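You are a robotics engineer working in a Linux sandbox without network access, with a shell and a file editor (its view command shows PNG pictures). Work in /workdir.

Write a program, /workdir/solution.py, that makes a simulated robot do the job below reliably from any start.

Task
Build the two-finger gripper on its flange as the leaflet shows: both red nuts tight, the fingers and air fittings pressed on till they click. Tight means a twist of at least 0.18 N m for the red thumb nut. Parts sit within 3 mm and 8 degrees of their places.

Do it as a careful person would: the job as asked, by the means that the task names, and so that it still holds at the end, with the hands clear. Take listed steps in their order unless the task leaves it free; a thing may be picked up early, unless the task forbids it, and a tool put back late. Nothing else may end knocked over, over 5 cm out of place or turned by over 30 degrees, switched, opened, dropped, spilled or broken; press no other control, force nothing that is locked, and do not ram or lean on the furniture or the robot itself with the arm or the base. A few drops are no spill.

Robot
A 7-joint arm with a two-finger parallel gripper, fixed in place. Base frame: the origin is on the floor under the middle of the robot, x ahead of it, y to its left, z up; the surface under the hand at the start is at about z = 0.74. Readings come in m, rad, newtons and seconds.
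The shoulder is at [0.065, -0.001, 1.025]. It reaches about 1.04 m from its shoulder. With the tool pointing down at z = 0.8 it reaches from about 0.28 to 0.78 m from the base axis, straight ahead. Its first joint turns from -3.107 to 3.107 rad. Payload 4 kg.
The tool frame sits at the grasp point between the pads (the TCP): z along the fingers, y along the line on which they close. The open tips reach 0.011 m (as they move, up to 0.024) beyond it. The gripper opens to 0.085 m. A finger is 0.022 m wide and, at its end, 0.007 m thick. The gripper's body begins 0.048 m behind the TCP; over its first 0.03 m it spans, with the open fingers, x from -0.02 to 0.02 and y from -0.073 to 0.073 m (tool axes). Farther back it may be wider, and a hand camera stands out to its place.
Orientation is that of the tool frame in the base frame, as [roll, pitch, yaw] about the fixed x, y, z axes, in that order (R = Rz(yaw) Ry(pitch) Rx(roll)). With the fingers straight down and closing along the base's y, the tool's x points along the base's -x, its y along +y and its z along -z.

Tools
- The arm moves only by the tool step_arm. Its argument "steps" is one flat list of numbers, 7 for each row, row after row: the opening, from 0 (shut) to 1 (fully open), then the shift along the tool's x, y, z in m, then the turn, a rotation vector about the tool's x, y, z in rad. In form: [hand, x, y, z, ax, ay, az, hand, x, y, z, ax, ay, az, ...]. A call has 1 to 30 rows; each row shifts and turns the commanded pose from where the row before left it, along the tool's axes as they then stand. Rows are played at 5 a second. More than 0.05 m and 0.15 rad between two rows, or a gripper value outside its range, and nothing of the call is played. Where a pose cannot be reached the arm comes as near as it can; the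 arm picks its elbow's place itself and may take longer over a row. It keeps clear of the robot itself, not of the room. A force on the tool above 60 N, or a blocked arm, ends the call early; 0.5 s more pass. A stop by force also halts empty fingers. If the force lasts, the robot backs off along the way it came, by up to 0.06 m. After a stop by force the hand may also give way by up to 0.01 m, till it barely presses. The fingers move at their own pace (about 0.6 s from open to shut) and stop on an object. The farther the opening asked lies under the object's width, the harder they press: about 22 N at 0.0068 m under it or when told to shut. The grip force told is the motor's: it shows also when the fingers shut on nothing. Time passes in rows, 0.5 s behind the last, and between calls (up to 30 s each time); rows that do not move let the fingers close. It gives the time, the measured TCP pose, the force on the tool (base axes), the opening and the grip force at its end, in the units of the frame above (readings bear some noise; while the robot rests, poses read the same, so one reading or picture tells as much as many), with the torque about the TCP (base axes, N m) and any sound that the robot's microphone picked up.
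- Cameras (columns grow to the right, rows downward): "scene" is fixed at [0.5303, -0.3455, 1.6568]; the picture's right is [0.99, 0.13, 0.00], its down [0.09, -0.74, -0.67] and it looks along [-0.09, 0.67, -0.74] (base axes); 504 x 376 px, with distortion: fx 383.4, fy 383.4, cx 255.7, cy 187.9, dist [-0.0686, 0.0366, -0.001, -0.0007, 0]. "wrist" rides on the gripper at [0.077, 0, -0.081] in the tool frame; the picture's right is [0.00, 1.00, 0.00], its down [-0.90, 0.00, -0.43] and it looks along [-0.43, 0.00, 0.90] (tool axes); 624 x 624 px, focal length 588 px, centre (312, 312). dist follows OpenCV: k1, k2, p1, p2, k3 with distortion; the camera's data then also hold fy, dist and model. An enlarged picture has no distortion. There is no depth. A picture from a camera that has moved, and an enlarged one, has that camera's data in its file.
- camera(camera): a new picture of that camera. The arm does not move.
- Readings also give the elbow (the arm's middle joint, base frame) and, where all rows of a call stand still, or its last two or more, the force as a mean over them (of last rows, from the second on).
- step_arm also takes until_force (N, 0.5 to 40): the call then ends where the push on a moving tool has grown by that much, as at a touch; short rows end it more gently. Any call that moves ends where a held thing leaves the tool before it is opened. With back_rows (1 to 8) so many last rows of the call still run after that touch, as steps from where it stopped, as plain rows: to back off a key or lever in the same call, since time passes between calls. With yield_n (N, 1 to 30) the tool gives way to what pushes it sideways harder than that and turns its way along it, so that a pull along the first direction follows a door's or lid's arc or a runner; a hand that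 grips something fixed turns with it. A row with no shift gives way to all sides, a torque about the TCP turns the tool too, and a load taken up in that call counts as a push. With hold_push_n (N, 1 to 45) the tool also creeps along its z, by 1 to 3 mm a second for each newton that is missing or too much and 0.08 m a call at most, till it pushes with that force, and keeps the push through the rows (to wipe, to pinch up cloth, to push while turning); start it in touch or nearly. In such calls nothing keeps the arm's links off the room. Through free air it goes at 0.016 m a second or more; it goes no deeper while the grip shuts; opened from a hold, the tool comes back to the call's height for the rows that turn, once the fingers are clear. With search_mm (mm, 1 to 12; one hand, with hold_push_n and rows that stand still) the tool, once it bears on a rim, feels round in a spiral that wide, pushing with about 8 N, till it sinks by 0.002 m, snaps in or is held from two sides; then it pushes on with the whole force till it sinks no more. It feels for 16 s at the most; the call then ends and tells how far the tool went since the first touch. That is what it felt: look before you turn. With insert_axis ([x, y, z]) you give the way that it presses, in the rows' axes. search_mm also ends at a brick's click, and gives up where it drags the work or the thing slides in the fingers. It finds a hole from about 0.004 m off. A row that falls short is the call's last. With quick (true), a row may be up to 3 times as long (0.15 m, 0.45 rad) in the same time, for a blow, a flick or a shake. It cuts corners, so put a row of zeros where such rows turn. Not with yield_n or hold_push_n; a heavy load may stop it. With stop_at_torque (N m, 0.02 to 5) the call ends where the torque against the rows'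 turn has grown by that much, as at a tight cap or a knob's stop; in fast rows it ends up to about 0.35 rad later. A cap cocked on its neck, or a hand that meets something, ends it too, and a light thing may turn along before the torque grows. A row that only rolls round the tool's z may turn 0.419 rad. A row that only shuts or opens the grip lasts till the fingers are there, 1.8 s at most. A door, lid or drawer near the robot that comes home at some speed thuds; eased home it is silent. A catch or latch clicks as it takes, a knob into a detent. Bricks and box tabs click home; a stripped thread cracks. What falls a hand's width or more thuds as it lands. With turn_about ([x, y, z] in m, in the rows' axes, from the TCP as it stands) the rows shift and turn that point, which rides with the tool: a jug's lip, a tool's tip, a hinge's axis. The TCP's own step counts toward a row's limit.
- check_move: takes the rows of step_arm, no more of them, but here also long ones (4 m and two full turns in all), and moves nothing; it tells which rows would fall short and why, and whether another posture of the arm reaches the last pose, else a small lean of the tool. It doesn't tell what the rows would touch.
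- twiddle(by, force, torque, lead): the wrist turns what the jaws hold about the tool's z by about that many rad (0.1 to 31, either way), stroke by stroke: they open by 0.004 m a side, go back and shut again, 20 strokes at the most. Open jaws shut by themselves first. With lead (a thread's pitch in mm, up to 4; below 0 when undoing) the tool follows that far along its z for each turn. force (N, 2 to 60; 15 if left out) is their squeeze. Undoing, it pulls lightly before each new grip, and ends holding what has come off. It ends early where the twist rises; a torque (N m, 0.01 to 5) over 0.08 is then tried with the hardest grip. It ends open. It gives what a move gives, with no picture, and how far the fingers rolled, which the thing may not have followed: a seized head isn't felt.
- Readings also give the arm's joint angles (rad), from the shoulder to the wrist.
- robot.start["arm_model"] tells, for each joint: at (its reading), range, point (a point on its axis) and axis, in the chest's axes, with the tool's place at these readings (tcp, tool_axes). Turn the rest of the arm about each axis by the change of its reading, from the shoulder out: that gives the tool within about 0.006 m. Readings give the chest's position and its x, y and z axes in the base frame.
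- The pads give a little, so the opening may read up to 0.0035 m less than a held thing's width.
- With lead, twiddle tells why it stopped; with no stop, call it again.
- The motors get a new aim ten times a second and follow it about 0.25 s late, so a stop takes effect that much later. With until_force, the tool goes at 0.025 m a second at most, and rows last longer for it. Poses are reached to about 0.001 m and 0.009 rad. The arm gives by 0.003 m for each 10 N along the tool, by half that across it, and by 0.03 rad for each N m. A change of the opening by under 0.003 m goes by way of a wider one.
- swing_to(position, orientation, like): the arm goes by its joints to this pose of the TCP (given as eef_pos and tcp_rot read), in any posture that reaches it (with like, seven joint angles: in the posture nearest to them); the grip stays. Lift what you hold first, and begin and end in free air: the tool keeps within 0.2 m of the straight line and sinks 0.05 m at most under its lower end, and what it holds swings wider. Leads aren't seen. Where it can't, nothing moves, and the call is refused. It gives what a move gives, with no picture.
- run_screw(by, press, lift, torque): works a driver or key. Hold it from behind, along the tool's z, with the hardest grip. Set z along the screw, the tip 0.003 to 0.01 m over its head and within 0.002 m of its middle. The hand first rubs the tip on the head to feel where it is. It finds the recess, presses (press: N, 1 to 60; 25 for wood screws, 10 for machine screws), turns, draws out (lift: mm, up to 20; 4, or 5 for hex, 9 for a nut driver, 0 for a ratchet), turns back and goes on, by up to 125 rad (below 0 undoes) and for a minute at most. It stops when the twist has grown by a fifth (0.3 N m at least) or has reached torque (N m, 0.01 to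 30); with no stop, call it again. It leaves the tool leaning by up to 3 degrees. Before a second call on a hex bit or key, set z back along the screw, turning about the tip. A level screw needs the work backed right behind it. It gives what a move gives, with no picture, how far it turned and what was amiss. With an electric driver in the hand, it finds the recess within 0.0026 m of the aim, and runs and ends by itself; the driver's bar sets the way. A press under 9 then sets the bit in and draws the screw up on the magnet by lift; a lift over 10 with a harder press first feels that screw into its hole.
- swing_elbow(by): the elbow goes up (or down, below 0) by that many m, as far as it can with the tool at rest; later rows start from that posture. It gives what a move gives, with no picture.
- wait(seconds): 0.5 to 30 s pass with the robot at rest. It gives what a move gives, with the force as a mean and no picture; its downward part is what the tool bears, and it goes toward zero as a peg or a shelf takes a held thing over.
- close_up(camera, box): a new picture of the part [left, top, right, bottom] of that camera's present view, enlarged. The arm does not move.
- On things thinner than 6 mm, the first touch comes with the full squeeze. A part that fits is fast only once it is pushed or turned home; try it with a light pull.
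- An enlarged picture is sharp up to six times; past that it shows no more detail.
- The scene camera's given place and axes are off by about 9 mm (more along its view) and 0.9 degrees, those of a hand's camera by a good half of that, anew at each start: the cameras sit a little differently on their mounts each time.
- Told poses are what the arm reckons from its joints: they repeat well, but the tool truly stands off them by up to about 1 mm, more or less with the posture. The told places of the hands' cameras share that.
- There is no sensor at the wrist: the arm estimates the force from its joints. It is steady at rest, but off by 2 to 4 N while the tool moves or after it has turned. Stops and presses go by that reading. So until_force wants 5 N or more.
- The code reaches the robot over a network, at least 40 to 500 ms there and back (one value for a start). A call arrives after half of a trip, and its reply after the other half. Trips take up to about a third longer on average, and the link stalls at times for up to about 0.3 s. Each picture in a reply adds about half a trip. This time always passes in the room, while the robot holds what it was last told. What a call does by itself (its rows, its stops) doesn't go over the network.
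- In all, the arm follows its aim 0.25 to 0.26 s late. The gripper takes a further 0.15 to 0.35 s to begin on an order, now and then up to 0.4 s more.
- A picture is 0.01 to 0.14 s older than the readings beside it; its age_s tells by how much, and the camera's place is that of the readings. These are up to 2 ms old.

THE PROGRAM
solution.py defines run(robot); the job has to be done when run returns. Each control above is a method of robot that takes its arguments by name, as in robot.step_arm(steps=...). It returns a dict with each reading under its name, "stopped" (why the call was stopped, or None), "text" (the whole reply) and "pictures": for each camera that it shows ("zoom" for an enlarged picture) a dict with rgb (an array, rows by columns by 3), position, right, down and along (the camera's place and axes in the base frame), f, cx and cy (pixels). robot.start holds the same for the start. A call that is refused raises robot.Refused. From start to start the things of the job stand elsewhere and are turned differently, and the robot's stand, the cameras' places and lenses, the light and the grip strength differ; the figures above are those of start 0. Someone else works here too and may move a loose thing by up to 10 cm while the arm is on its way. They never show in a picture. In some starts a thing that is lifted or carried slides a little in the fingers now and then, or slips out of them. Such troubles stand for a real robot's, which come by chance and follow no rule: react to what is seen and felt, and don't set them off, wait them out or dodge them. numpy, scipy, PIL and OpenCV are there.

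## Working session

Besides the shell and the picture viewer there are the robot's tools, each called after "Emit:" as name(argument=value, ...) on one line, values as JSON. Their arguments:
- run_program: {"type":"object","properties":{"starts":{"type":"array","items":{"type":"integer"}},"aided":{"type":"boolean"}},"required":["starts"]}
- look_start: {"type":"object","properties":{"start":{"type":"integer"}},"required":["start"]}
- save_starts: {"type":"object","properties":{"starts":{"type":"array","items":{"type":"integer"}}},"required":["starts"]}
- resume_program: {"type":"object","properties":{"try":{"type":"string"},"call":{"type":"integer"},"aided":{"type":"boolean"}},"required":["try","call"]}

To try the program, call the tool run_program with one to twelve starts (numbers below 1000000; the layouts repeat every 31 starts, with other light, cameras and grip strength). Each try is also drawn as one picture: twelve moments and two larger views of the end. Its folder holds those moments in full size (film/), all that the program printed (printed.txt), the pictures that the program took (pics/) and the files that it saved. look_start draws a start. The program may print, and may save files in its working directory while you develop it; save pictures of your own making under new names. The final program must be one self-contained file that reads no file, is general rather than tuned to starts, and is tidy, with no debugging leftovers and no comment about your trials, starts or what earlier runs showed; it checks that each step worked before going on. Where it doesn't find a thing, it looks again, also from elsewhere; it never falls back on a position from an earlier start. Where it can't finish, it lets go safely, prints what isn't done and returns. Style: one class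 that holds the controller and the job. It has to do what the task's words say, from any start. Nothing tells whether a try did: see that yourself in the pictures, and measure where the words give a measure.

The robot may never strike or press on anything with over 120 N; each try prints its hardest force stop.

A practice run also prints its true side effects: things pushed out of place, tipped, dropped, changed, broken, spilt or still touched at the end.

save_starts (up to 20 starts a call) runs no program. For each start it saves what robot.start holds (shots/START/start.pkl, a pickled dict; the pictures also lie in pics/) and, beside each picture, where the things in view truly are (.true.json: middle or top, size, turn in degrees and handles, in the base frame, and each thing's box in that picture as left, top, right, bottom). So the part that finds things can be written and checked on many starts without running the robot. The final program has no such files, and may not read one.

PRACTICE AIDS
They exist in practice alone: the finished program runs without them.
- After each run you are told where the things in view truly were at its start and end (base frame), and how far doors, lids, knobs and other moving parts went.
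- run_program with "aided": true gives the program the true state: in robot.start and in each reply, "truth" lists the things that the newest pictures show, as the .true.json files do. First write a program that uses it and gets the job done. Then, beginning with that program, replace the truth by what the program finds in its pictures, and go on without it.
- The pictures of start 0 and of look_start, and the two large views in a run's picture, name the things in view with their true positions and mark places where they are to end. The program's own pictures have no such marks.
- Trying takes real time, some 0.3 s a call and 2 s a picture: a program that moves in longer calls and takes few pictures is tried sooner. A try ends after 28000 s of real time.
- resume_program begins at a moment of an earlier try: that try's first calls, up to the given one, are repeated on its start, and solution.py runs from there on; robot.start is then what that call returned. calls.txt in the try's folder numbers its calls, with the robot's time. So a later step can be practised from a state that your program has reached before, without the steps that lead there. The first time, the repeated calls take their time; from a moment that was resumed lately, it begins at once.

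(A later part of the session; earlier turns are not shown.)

Emit:
run_program(starts=[0,4,6,15])

```text
start 0: the program ran to its end; ended at 1171 s after 389 calls; force stops 0; side effects: none; picture: runs/022_start0/film.png
truly, at the start (base frame, m): gripper housing middle [0.35, 0.61, 0.749], turned -160.0 degrees; brass pinion middle [0.401, 0.318, 0.746], turned -93.0 degrees; gripper cover middle [0.857, 0.272, 0.744], turned -10.0 degrees; toothed rack middle [0.572, 0.198, 0.755], turned -81.0 degrees; dowel pin middle [0.526, 0.474, 0.75], turned 74.0 degrees; finger tip middle [0.338, 0.337, 0.749], turned -126.0 degrees; toothed rack middle [0.359, 0.443, 0.755], turned -89.0 degrees; dowel pin middle [0.169, 0.438, 0.75], turned -6.0 degrees; finger tip middle [0.581, 0.119, 0.749], turned -127.0 degrees; jaw sensor middle [0.517, 0.581, 0.757], turned -27.0 degrees; snap-on finger middle [0.379, 0.261, 0.764], turned -121.0 degrees; red thumb nut middle [0.425, 0.228, 0.747], turned 40.0 degrees; air fitting middle [0.132, 0.515, 0.754], turned -109.0 degrees; snap-on finger middle [0.593, 0.43, 0.764], turned 171.0 degrees; red thumb nut middle [0.627, 0.242, 0.747], turned -171.0 degrees; air fitting middle [0.454, 0.274, 0.754], turned 84.0 degrees
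truly, at the end (base frame, m): gripper housing middle [0.497, 0.357, 0.765], turned -45.0 degrees; gripper cover middle [0.507, 0.366, 0.778], turned -45.0 degrees; toothed rack middle [0.491, 0.359, 0.777], turned 135.0 degrees; dowel pin middle [0.536, 0.337, 0.772], turned 46.0 degrees; finger tip middle [0.525, 0.349, 0.83], turned -135.0 degrees; toothed rack middle [0.522, 0.375, 0.777], turned -45.0 degrees; dowel pin middle [0.477, 0.396, 0.772], turned -49.0 degrees; finger tip middle [0.489, 0.385, 0.83], turned -135.0 degrees; jaw sensor middle [0.477, 0.336, 0.779], turned -29.0 degrees; snap-on finger middle [0.531, 0.355, 0.807], turned -45.0 degrees; red thumb nut middle [0.459, 0.414, 0.789], turned 24.0 degrees; air fitting middle [0.5, 0.312, 0.781], turned -165.0 degrees; snap-on finger middle [0.482, 0.378, 0.807], turned 135.0 degrees; red thumb nut middle [0.555, 0.317, 0.789], turned 163.0 degrees; air fitting middle [0.452, 0.36, 0.781], turned 135.0 degrees; parts block middle [0.256, 0.447, 0.747], turned -45.0 degrees
END t 1170.7 calls 389 built 16

start 4: the program ran to its end; ended at 1003 s after 403 calls; force stops 0; side effects: none; picture: runs/022_start4/film.png
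truly, at the start (base frame, m): gripper housing middle [0.647, 0.273, 0.749], turned 5.0 degrees; brass pinion middle [0.487, -0.253, 0.746], turned -117.0 degrees; gripper cover middle [0.609, -0.196, 0.744], turned -170.0 degrees; toothed rack middle [0.497, -0.085, 0.755], turned -151.0 degrees; dowel pin middle [0.452, 0.222, 0.75], turned -179.0 degrees; finger tip middle [0.656, -0.372, 0.749], turned -14.0 degrees; toothed rack middle [0.584, 0.401, 0.755], turned -123.0 degrees; dowel pin middle [0.523, 0.15, 0.75], turned 134.0 degrees; finger tip middle [0.663, -0.3, 0.749], turned -120.0 degrees; jaw sensor middle [0.437, -0.074, 0.757], turned 12.0 degrees; snap-on finger middle [0.578, -0.099, 0.764], turned 22.0 degrees; red thumb nut middle [0.495, -0.022, 0.747], turned 108.0 degrees; air fitting middle [0.475, 0.117, 0.754], turned 41.0 degrees; snap-on finger middle [0.675, -0.088, 0.764], turned 85.0 degrees; red thumb nut middle [0.493, 0.065, 0.747], turned 167.0 degrees; air fitting middle [0.773, 0.355, 0.754], turned -93.0 degrees
truly, at the end (base frame, m): gripper housing middle [0.603, 0.051, 0.765], turned -90.0 degrees; gripper cover middle [0.617, 0.051, 0.778], turned -90.0 degrees; toothed rack middle [0.6, 0.056, 0.777], turned 91.0 degrees; dowel pin middle [0.617, 0.009, 0.772], turned 142.0 degrees; finger tip middle [0.617, 0.076, 0.83], turned 1.0 degrees; toothed rack middle [0.634, 0.045, 0.777], turned -90.0 degrees; dowel pin middle [0.617, 0.093, 0.772], turned 138.0 degrees; finger tip middle [0.617, 0.025, 0.83], turned -90.0 degrees; jaw sensor middle [0.574, 0.051, 0.779], turned 27.0 degrees; snap-on finger middle [0.627, 0.025, 0.807], turned -90.0 degrees; red thumb nut middle [0.617, -0.018, 0.789], turned 71.0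 degrees; air fitting middle [0.574, 0.017, 0.781], turned 29.0 degrees; snap-on finger middle [0.607, 0.076, 0.807], turned 90.0 degrees; red thumb nut middle [0.617, 0.118, 0.789], turned 146.0 degrees; air fitting middle [0.574, 0.085, 0.781], turned 90.0 degrees; parts block middle [0.497, 0.285, 0.747], turned -90.0 degrees
END t 1003.3 calls 403 built 16

start 6: the program ran to its end; ended at 470 s after 313 calls; force stops 0; side effects: none; picture: runs/022_start6/film.png
truly, at the start (base frame, m): gripper housing middle [0.257, 0.582, 0.749], turned -156.0 degrees; brass pinion middle [0.362, 0.184, 0.746], turned 121.0 degrees; gripper cover middle [0.603, 0.178, 0.744], turned 117.0 degrees; toothed rack middle [0.18, 0.644, 0.755], turned 36.0 degrees; dowel pin middle [0.356, 0.546, 0.75], turned -82.0 degrees; finger tip middle [0.473, 0.352, 0.749], turned 176.0 degrees; toothed rack middle [0.073, 0.39, 0.755], turned -11.0 degrees; dowel pin middle [0.083, 0.587, 0.75], turned -107.0 degrees; finger tip middle [0.534, 0.298, 0.749], turned 140.0 degrees; jaw sensor middle [0.43, 0.224, 0.757], turned -9.0 degrees; snap-on finger middle [0.316, 0.263, 0.764], turned 56.0 degrees; red thumb nut middle [0.492, 0.258, 0.747], turned -5.0 degrees; air fitting middle [0.006, 0.474, 0.754], turned 113.0 degrees; snap-on finger middle [0.446, 0.168, 0.764], turned 140.0 degrees; red thumb nut middle [0.217, 0.298, 0.747], turned -16.0 degrees; air fitting middle [0.224, 0.416, 0.754], turned 123.0 degrees
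truly, at the end (base frame, m): gripper housing middle [0.356, 0.356, 0.765], turned -45.0 degrees; brass pinion middle [0.366, 0.366, 0.768], turned 165.0 degrees; gripper cover middle [0.603, 0.178, 0.744], turned 117.0 degrees; toothed rack middle [0.183, 0.678, 0.746], turned 49.0 degrees; dowel pin middle [0.356, 0.546, 0.75], turned -82.0 degrees; finger tip middle [0.473, 0.352, 0.749], turned 176.0 degrees; toothed rack middle [0.073, 0.39, 0.755], turned -11.0 degrees; dowel pin middle [0.083, 0.587, 0.75], turned -107.0 degrees; finger tip middle [0.534, 0.298, 0.749], turned 140.0 degrees; jaw sensor middle [0.43, 0.224, 0.757], turned -9.0 degrees; snap-on finger middle [0.316, 0.263, 0.764], turned 56.0 degrees; red thumb nut middle [0.492, 0.258, 0.747], turned -5.0 degrees; air fitting middle [0.006, 0.474, 0.754], turned 113.0 degrees; snap-on finger middle [0.446, 0.168, 0.764], turned 140.0 degrees; red thumb nut middle [0.217, 0.298, 0.747], turned -16.0 degrees; air fitting middle [0.224, 0.416, 0.754], turned 123.0 degrees
rack: stopped in row 5: the held thing left the tool; the commanded pose is now the measured one
rack: the fingers did not close on it
rack: it is not where it was seen
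rack: the fingers did not close on it
rack: the fingers did not close on it
rack: it is not where it was seen
Stopped: the rack could not be fitted. Not fitted: rack, rack, dowel, dowel, cover, nut, nut, finger, finger, tip, tip, fitting, fitting, sensor.
END t 469.8 calls 313 built 2

start 15: the program ran to its end; ended at 1349 s after 588 calls; force stops 0; side effects: none; picture: runs/022_start15/film.png
truly, at the start (base frame, m): gripper housing middle [0.414, 0.57, 0.749], turned 47.0 degrees; brass pinion middle [0.512, 0.165, 0.746], turned 87.0 degrees; gripper cover middle [0.847, 0.263, 0.744], turned 123.0 degrees; toothed rack middle [0.428, 0.47, 0.755], turned 28.0 degrees; dowel pin middle [0.167, 0.535, 0.75], turned -16.0 degrees; finger tip middle [0.41, 0.255, 0.749], turned -33.0 degrees; toothed rack middle [0.559, 0.499, 0.755], turned -7.0 degrees; dowel pin middle [0.387, 0.42, 0.75], turned -76.0 degrees; finger tip middle [0.713, 0.342, 0.749], turned 149.0 degrees; jaw sensor middle [0.186, 0.439, 0.757], turned 62.0 degrees; snap-on finger middle [0.658, 0.354, 0.764], turned 123.0 degrees; red thumb nut middle [0.722, 0.053, 0.747], turned 76.0 degrees; air fitting middle [0.288, 0.495, 0.754], turned 38.0 degrees; snap-on finger middle [0.422, 0.178, 0.764], turned -131.0 degrees; red thumb nut middle [0.594, 0.236, 0.747], turned 70.0 degrees; air fitting middle [0.279, 0.347, 0.754], turned 166.0 degrees
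truly, at the end (base frame, m): gripper housing middle [0.497, 0.356, 0.765], turned -45.0 degrees; gripper cover middle [0.506, 0.366, 0.778], turned -45.0 degrees; toothed rack middle [0.522, 0.374, 0.777], turned -45.0 degrees; dowel pin middle [0.536, 0.336, 0.772], turned -77.0 degrees; finger tip middle [0.525, 0.348, 0.83], turned -45.0 degrees; toothed rack middle [0.491, 0.357, 0.777], turned 135.0 degrees; dowel pin middle [0.477, 0.395, 0.772], turned -30.0 degrees; finger tip middle [0.489, 0.383, 0.83], turned 136.0 degrees; jaw sensor middle [0.476, 0.335, 0.779], turned 48.0 degrees; snap-on finger middle [0.531, 0.354, 0.807], turned -45.0 degrees; red thumb nut middle [0.555, 0.317, 0.789], turned 75.0 degrees; air fitting middle [0.5, 0.311, 0.781], turned 15.0 degrees; snap-on finger middle [0.482, 0.377, 0.807], turned 135.0 degrees; red thumb nut middle [0.459, 0.414, 0.789], turned 59.0 degrees; air fitting middle [0.452, 0.359, 0.781], turned 136.0 degrees; parts block middle [0.256, 0.447, 0.747], turned -45.0 degrees
finger: it was not found
finger: it was not found
finger: it was not found
finger: it was not found
END t 1349.2 calls 588 built 16
```

```bash
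cd /workdir/runs; sed -n '/PLAN rack/,$p' 022_start6/dev.txt | sed -E "s/\('(block|cover|nut|tip|sensor|fitting|finger|dowel)', [^)]*\),? ?//g" | cut -c1-220; echo; sed -n '/PLAN cover/,$p' 022_start15/dev.txt | grep -E "PLAN (cover|finger)|SURVEY|cover" | sed -E "s/\('(block|nut|tip|sensor|fitting|dowel)', [^)]*\),? ?//g" | cut -c1-220; grep SURVEY 022_start15/dev.txt | head -1 | cut -c1-900
```

```text
#86 PLAN rack t 135.7 at [179. 645. 740.] up 1.00 cost 0.2/8.1 gap 18 pt [20, 0, 18] lean 0/0 roll -38/-87 
#90 loose rack: score 0.87 n 948 d [ 0.04  0.38 -0.  ] [-0.  -0.   0.2]
#94 picked gap 8.0 force 29.3
#95   t 149.6 heard None stop stopped in row 5: the held thing left the tool; the commanded pose is now the measured one gap 0.0 at [195. 658. 852.] F [0.5, 1.3, 0.0]
#95 RECOVER
#127 SURVEY 1 [('rack', [185.0, 676.0], 1.0, 0.69), ('rack', [691.0, -80.0], 1.0, 0.61)]
#127 PLAN rack t 190.0 at [185. 676. 740.] up 1.00 cost 0.1/8.0 gap 18 pt [20, 0, 18] lean 0/0 roll -15/-87 
#132 loose rack: score 0.39 n 1094 d [5.19 5.05 0.  ] [-0. -0.  2.]
#132 PLAN rack t 203.2 at [190. 681. 740.] up 1.00 cost 0.1/8.0 gap 18 pt [20, 0, 18] lean 0/0 roll -13/-87 
#135 loose rack: score 0.43 n 1124 d [-5.21  1.2  -0.  ] [  0.   -0.  -13.3]
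#135 PLAN rack t 205.2 at [185. 683. 740.] up 1.00 cost 0.1/8.0 gap 18 pt [20, 0, 18] lean 0/0 roll -26/-87 
#139 loose rack: score 0.36 n 984 d [-0.48  0.89  0.  ] [ 0.  0. -4.]
#142 RECOVER
#174 SURVEY 2 [('rack', [74.0, 391.0], 1.0, 0.83), ('rack', [183.0, 675.0], 1.0, 0.7)]
#174 PLAN rack t 255.1 at [183. 675. 740.] up 1.00 cost 0.1/8.1 gap 18 pt [20, 0, 18] lean 0/0 roll -21/-87 
#179 loose rack: score 0.38 n 1154 d [1.49 8.51 0.  ] [-0. -0. -7.]
#179 PLAN rack t 271.0 at [185. 684. 740.] up 1.00 cost 0.1/8.1 gap 18 pt [20, 0, 18] lean 0/0 roll -28/-87 
#182 loose rack: score 0.46 n 946 d [  0.91 -12.77   0.  ] [-0.  -0.   1.8]
#182 PLAN rack t 273.0 at [186. 671. 740.] up 1.00 cost 0.1/8.1 gap 18 pt [20, 0, 18] lean 0/0 roll -26/-87 
#184 lost rack: score 0.49 n 166 d [-1.43 13.05 -0.2 ] [ 0.   0.  -5.2]
#184 RECOVER
#216 SURVEY 3 [('rack', [73.0, 391.0], 1.0, 0.88), ('rack', [191.0, 670.0], 1.0, 0.75)]
#216 PLAN rack t 314.7 at [191. 670. 740.] up 1.00 cost 0.1/8.1 gap 18 pt [20, 0, 18] lean 0/0 roll -25/93 
#221 loose rack: score 0.42 n 1110 d [7.85 9.95 0.  ] [ 0. -0.  0.]
#221 PLAN rack t 331.7 at [199. 680. 740.] up 1.00 cost 0.1/8.1 gap 18 pt [20, 0, 18] lean 0/0 roll -24/93 
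#224 loose rack: score 0.40 n 984 d [ 0.83  0.62 -0.  ] [ 0.   0.  -1.1]
#227 RECOVER
#259 SURVEY 4 [('rack', [73.0, 391.0], 1.0, 0.85), ('rack', [183.0, 676.0], 1.0, 0.69)]
#259 PLAN rack t 379.9 at [183. 676. 740.] up 1.00 cost 0.1/8.0 gap 18 pt [20, 0, 18] lean 0/0 roll -18/-87 
#264 loose rack: score 0.39 n 1144 d [1.56 6.95 0.  ] [-0.  -0.  -8.7]
#264 PLAN rack t 396.0 at [185. 684. 740.] up 1.00 cost 0.1/8.0 gap 18 pt [20, 0, 18] lean 0/0 roll -26/-87 
#268 loose rack: score 0.35 n 950 d [-0.56  0.54 -0.  ] [ 0.   0.  -4.1]
#271 RECOVER
#303 SURVEY 5 [('rack', [192.0, 670.0], 1.0, 0.83), ('rack', [73.0, 391.0], 1.0, 0.82)]
#303 PLAN rack t 446.5 at [192. 670. 740.] up 1.00 cost 0.1/8.1 gap 18 pt [20, 0, 18] lean 0/0 roll -26/93 
#308 loose rack: score 0.46 n 1290 d [6.46 9.6  0.  ] [ 0.   0.  -0.1]
#308 PLAN rack t 463.1 at [199. 680. 740.] up 1.00 cost 0.1/8.1 gap 18 pt [20, 0, 18] lean 0/0 roll -25/93 
#310 lost rack: score 0.41 n 157 d [-8.28  7.63 -0.23] [0.1 0.1 0.5]
#310 RECOVER

#182 PLAN cover none [846. 263. 740.]
#186 loose cover: score 0.95 n 1170 d [ 0.54 -0.38  0.  ] [ 0.   0.  -0.1]
#221 SURVEY 0 [('cover', [825.0, 243.0], 1.0, 0.99), ('finger', [666.0, 359.0], 1.0, 0.91)]
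#221 PLAN cover t 376.4 at [825. 243. 740.] up 1.00 cost 7.2/16.1 gap 68 pt [15, 0, 6.2] lean 30/30 roll -56/101 
#224 loose cover: score 0.95 n 612 d [ 0.33 -0.25  0.  ] [0. 0. 0.]
#231 held cover: score 0.96 n 589 d [0.41 0.08 0.14] [-0.1 -0.1  0.3]
#233 INSERT cover aside [0. 0.] height 0.90 clicked False shift [0. 0.] off [0.03 0.74] F [0.7, -2.7, -1.3]
#238 built cover: score 0.99 n 511 d [-0.06  0.03 -0.09] [0.2 0.  0. ]
#290 PLAN finger t 863.1 at [666. 359. 740.] up 1.00 cost 0.4/0.8 gap 25.9 pt [0, 0, 27] lean 0/0 roll 94/-79 
#347 SURVEY 1 []
#383 SURVEY 2 []
#419 SURVEY 3 []
#457 SURVEY 4 [('finger', [414.0, 184.0], 1.0, 0.82)]
#461 PLAN finger t 1137.7 at [414. 184. 740.] up 1.00 cost 0.1/0.5 gap 25.9 pt [0, 0, 27] lean 0/0 roll 25/-83 
#42 SURVEY 0 [('block', [255.0, 447.0], 1.0, 0.95), ('housing', [403.0, 579.0], 1.0, 0.97), ('cover', [846.0, 263.0], 1.0, 0.99), ('nut', [721.0, 53.0], 1.0, 0.98), ('nut', [594.0, 236.0], 1.0, 0.95), ('tip', [409.0, 255.0], 1.0, 1.0), ('tip', [712.0, 342.0], 1.0, 1.0), ('pinion', [511.0, 165.0], 1.0, 0.95), ('sensor', [185.0, 439.0], 1.0, 0.88), ('fitting', [287.0, 495.0], 1.0, 0.82), ('fitting', [278.0, 347.0], 1.0, 0.81), ('finger', [666.0, 359.0], 1.0, 0.91), ('dowel', [386.0, 421.0], 1.0, 0.87), ('dowel', [166.0, 535.0], 1.0, 0.84), ('rack', [426.0, 472.0], 1.0, 0.95), ('rack', [559.0, 501.0], 1.0, 0.93)]
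```

```bash
cd /workdir/runs/022_start6; ls o*rack*; python - <<'E'
import cv2,glob,numpy as np
fs=sorted(glob.glob('o*rack*'))[:6]
ims=[cv2.resize(cv2.imread(f),(420,420)) for f in fs];ims+=[ims[0]*0]*(-len(ims)%3)
cv2.imwrite('/tmp/m.png',np.vstack([np.hstack(ims[i:i+3]) for i in range(0,len(ims),3)]))
E
```

```text
o090_loose_rack.jpg
o132_loose_rack.jpg
o135_loose_rack.jpg
o139_loose_rack.jpg
o179_loose_rack.jpg
o182_loose_rack.jpg
o184_lost_rack.jpg
o221_loose_rack.jpg
o224_loose_rack.jpg
o264_loose_rack.jpg
o268_loose_rack.jpg
o308_loose_rack.jpg
o310_lost_rack.jpg
```

View /tmp/m.png

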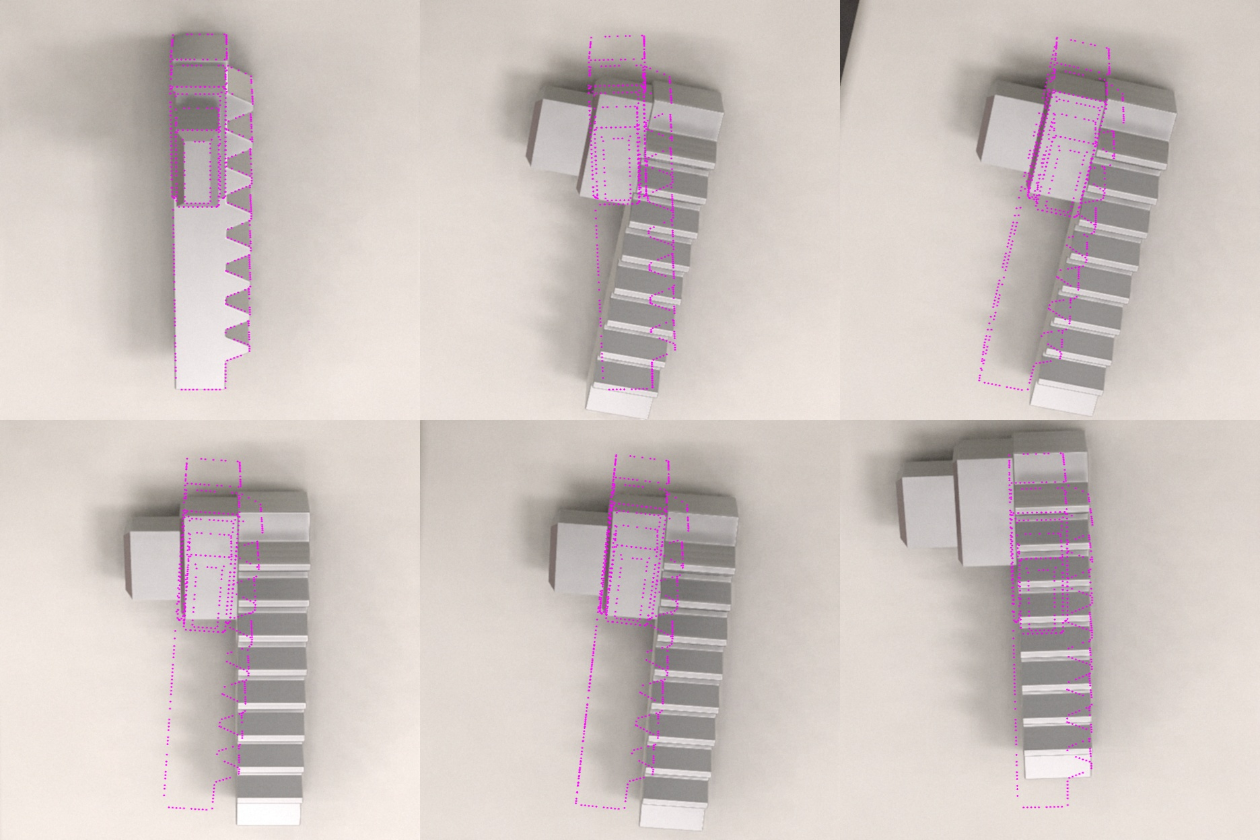

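```bash
cd /workdir; ls; ls dev; wc -l dev/*.py
```

```text
__pycache__
dev
pics
runs
shots
solution.py
start0
a_head.py
b_solid.py
build.sh
c_models.py
d2_find.py
d_vision.py
e_job.py
e_job_old.py
ld.py
lib0.py
m.py
mont.py
obs.pkl
pm.py
rect.py
t1.py
t10.py
t2.py
t3.py
t4.py
t5.py
t6.py
t7.py
t8.py
t9.py
z_dev.py
z_exp1.py
z_exp2.py
z_exp3.py
z_exp3h.py
z_exp4.py
z_exp5.py
    77 dev/a_head.py
   107 dev/b_solid.py
   139 dev/c_models.py
   178 dev/d2_find.py
   181 dev/d_vision.py
   660 dev/e_job.py
   299 dev/e_job_old.py
    41 dev/ld.py
    32 dev/lib0.py
     3 dev/m.py
     9 dev/mont.py
   131 dev/pm.py
    14 dev/rect.py
    26 dev/t1.py
    24 dev/t10.py
    24 dev/t2.py
    31 dev/t3.py
    21 dev/t4.py
    19 dev/t5.py
    18 dev/t6.py
    23 dev/t7.py
    16 dev/t8.py
    31 dev/t9.py
    95 dev/z_dev.py
    33 dev/z_exp1.py
    19 dev/z_exp2.py
    40 dev/z_exp3.py
    25 dev/z_exp3h.py
    20 dev/z_exp4.py
    17 dev/z_exp5.py
  2353 total
```

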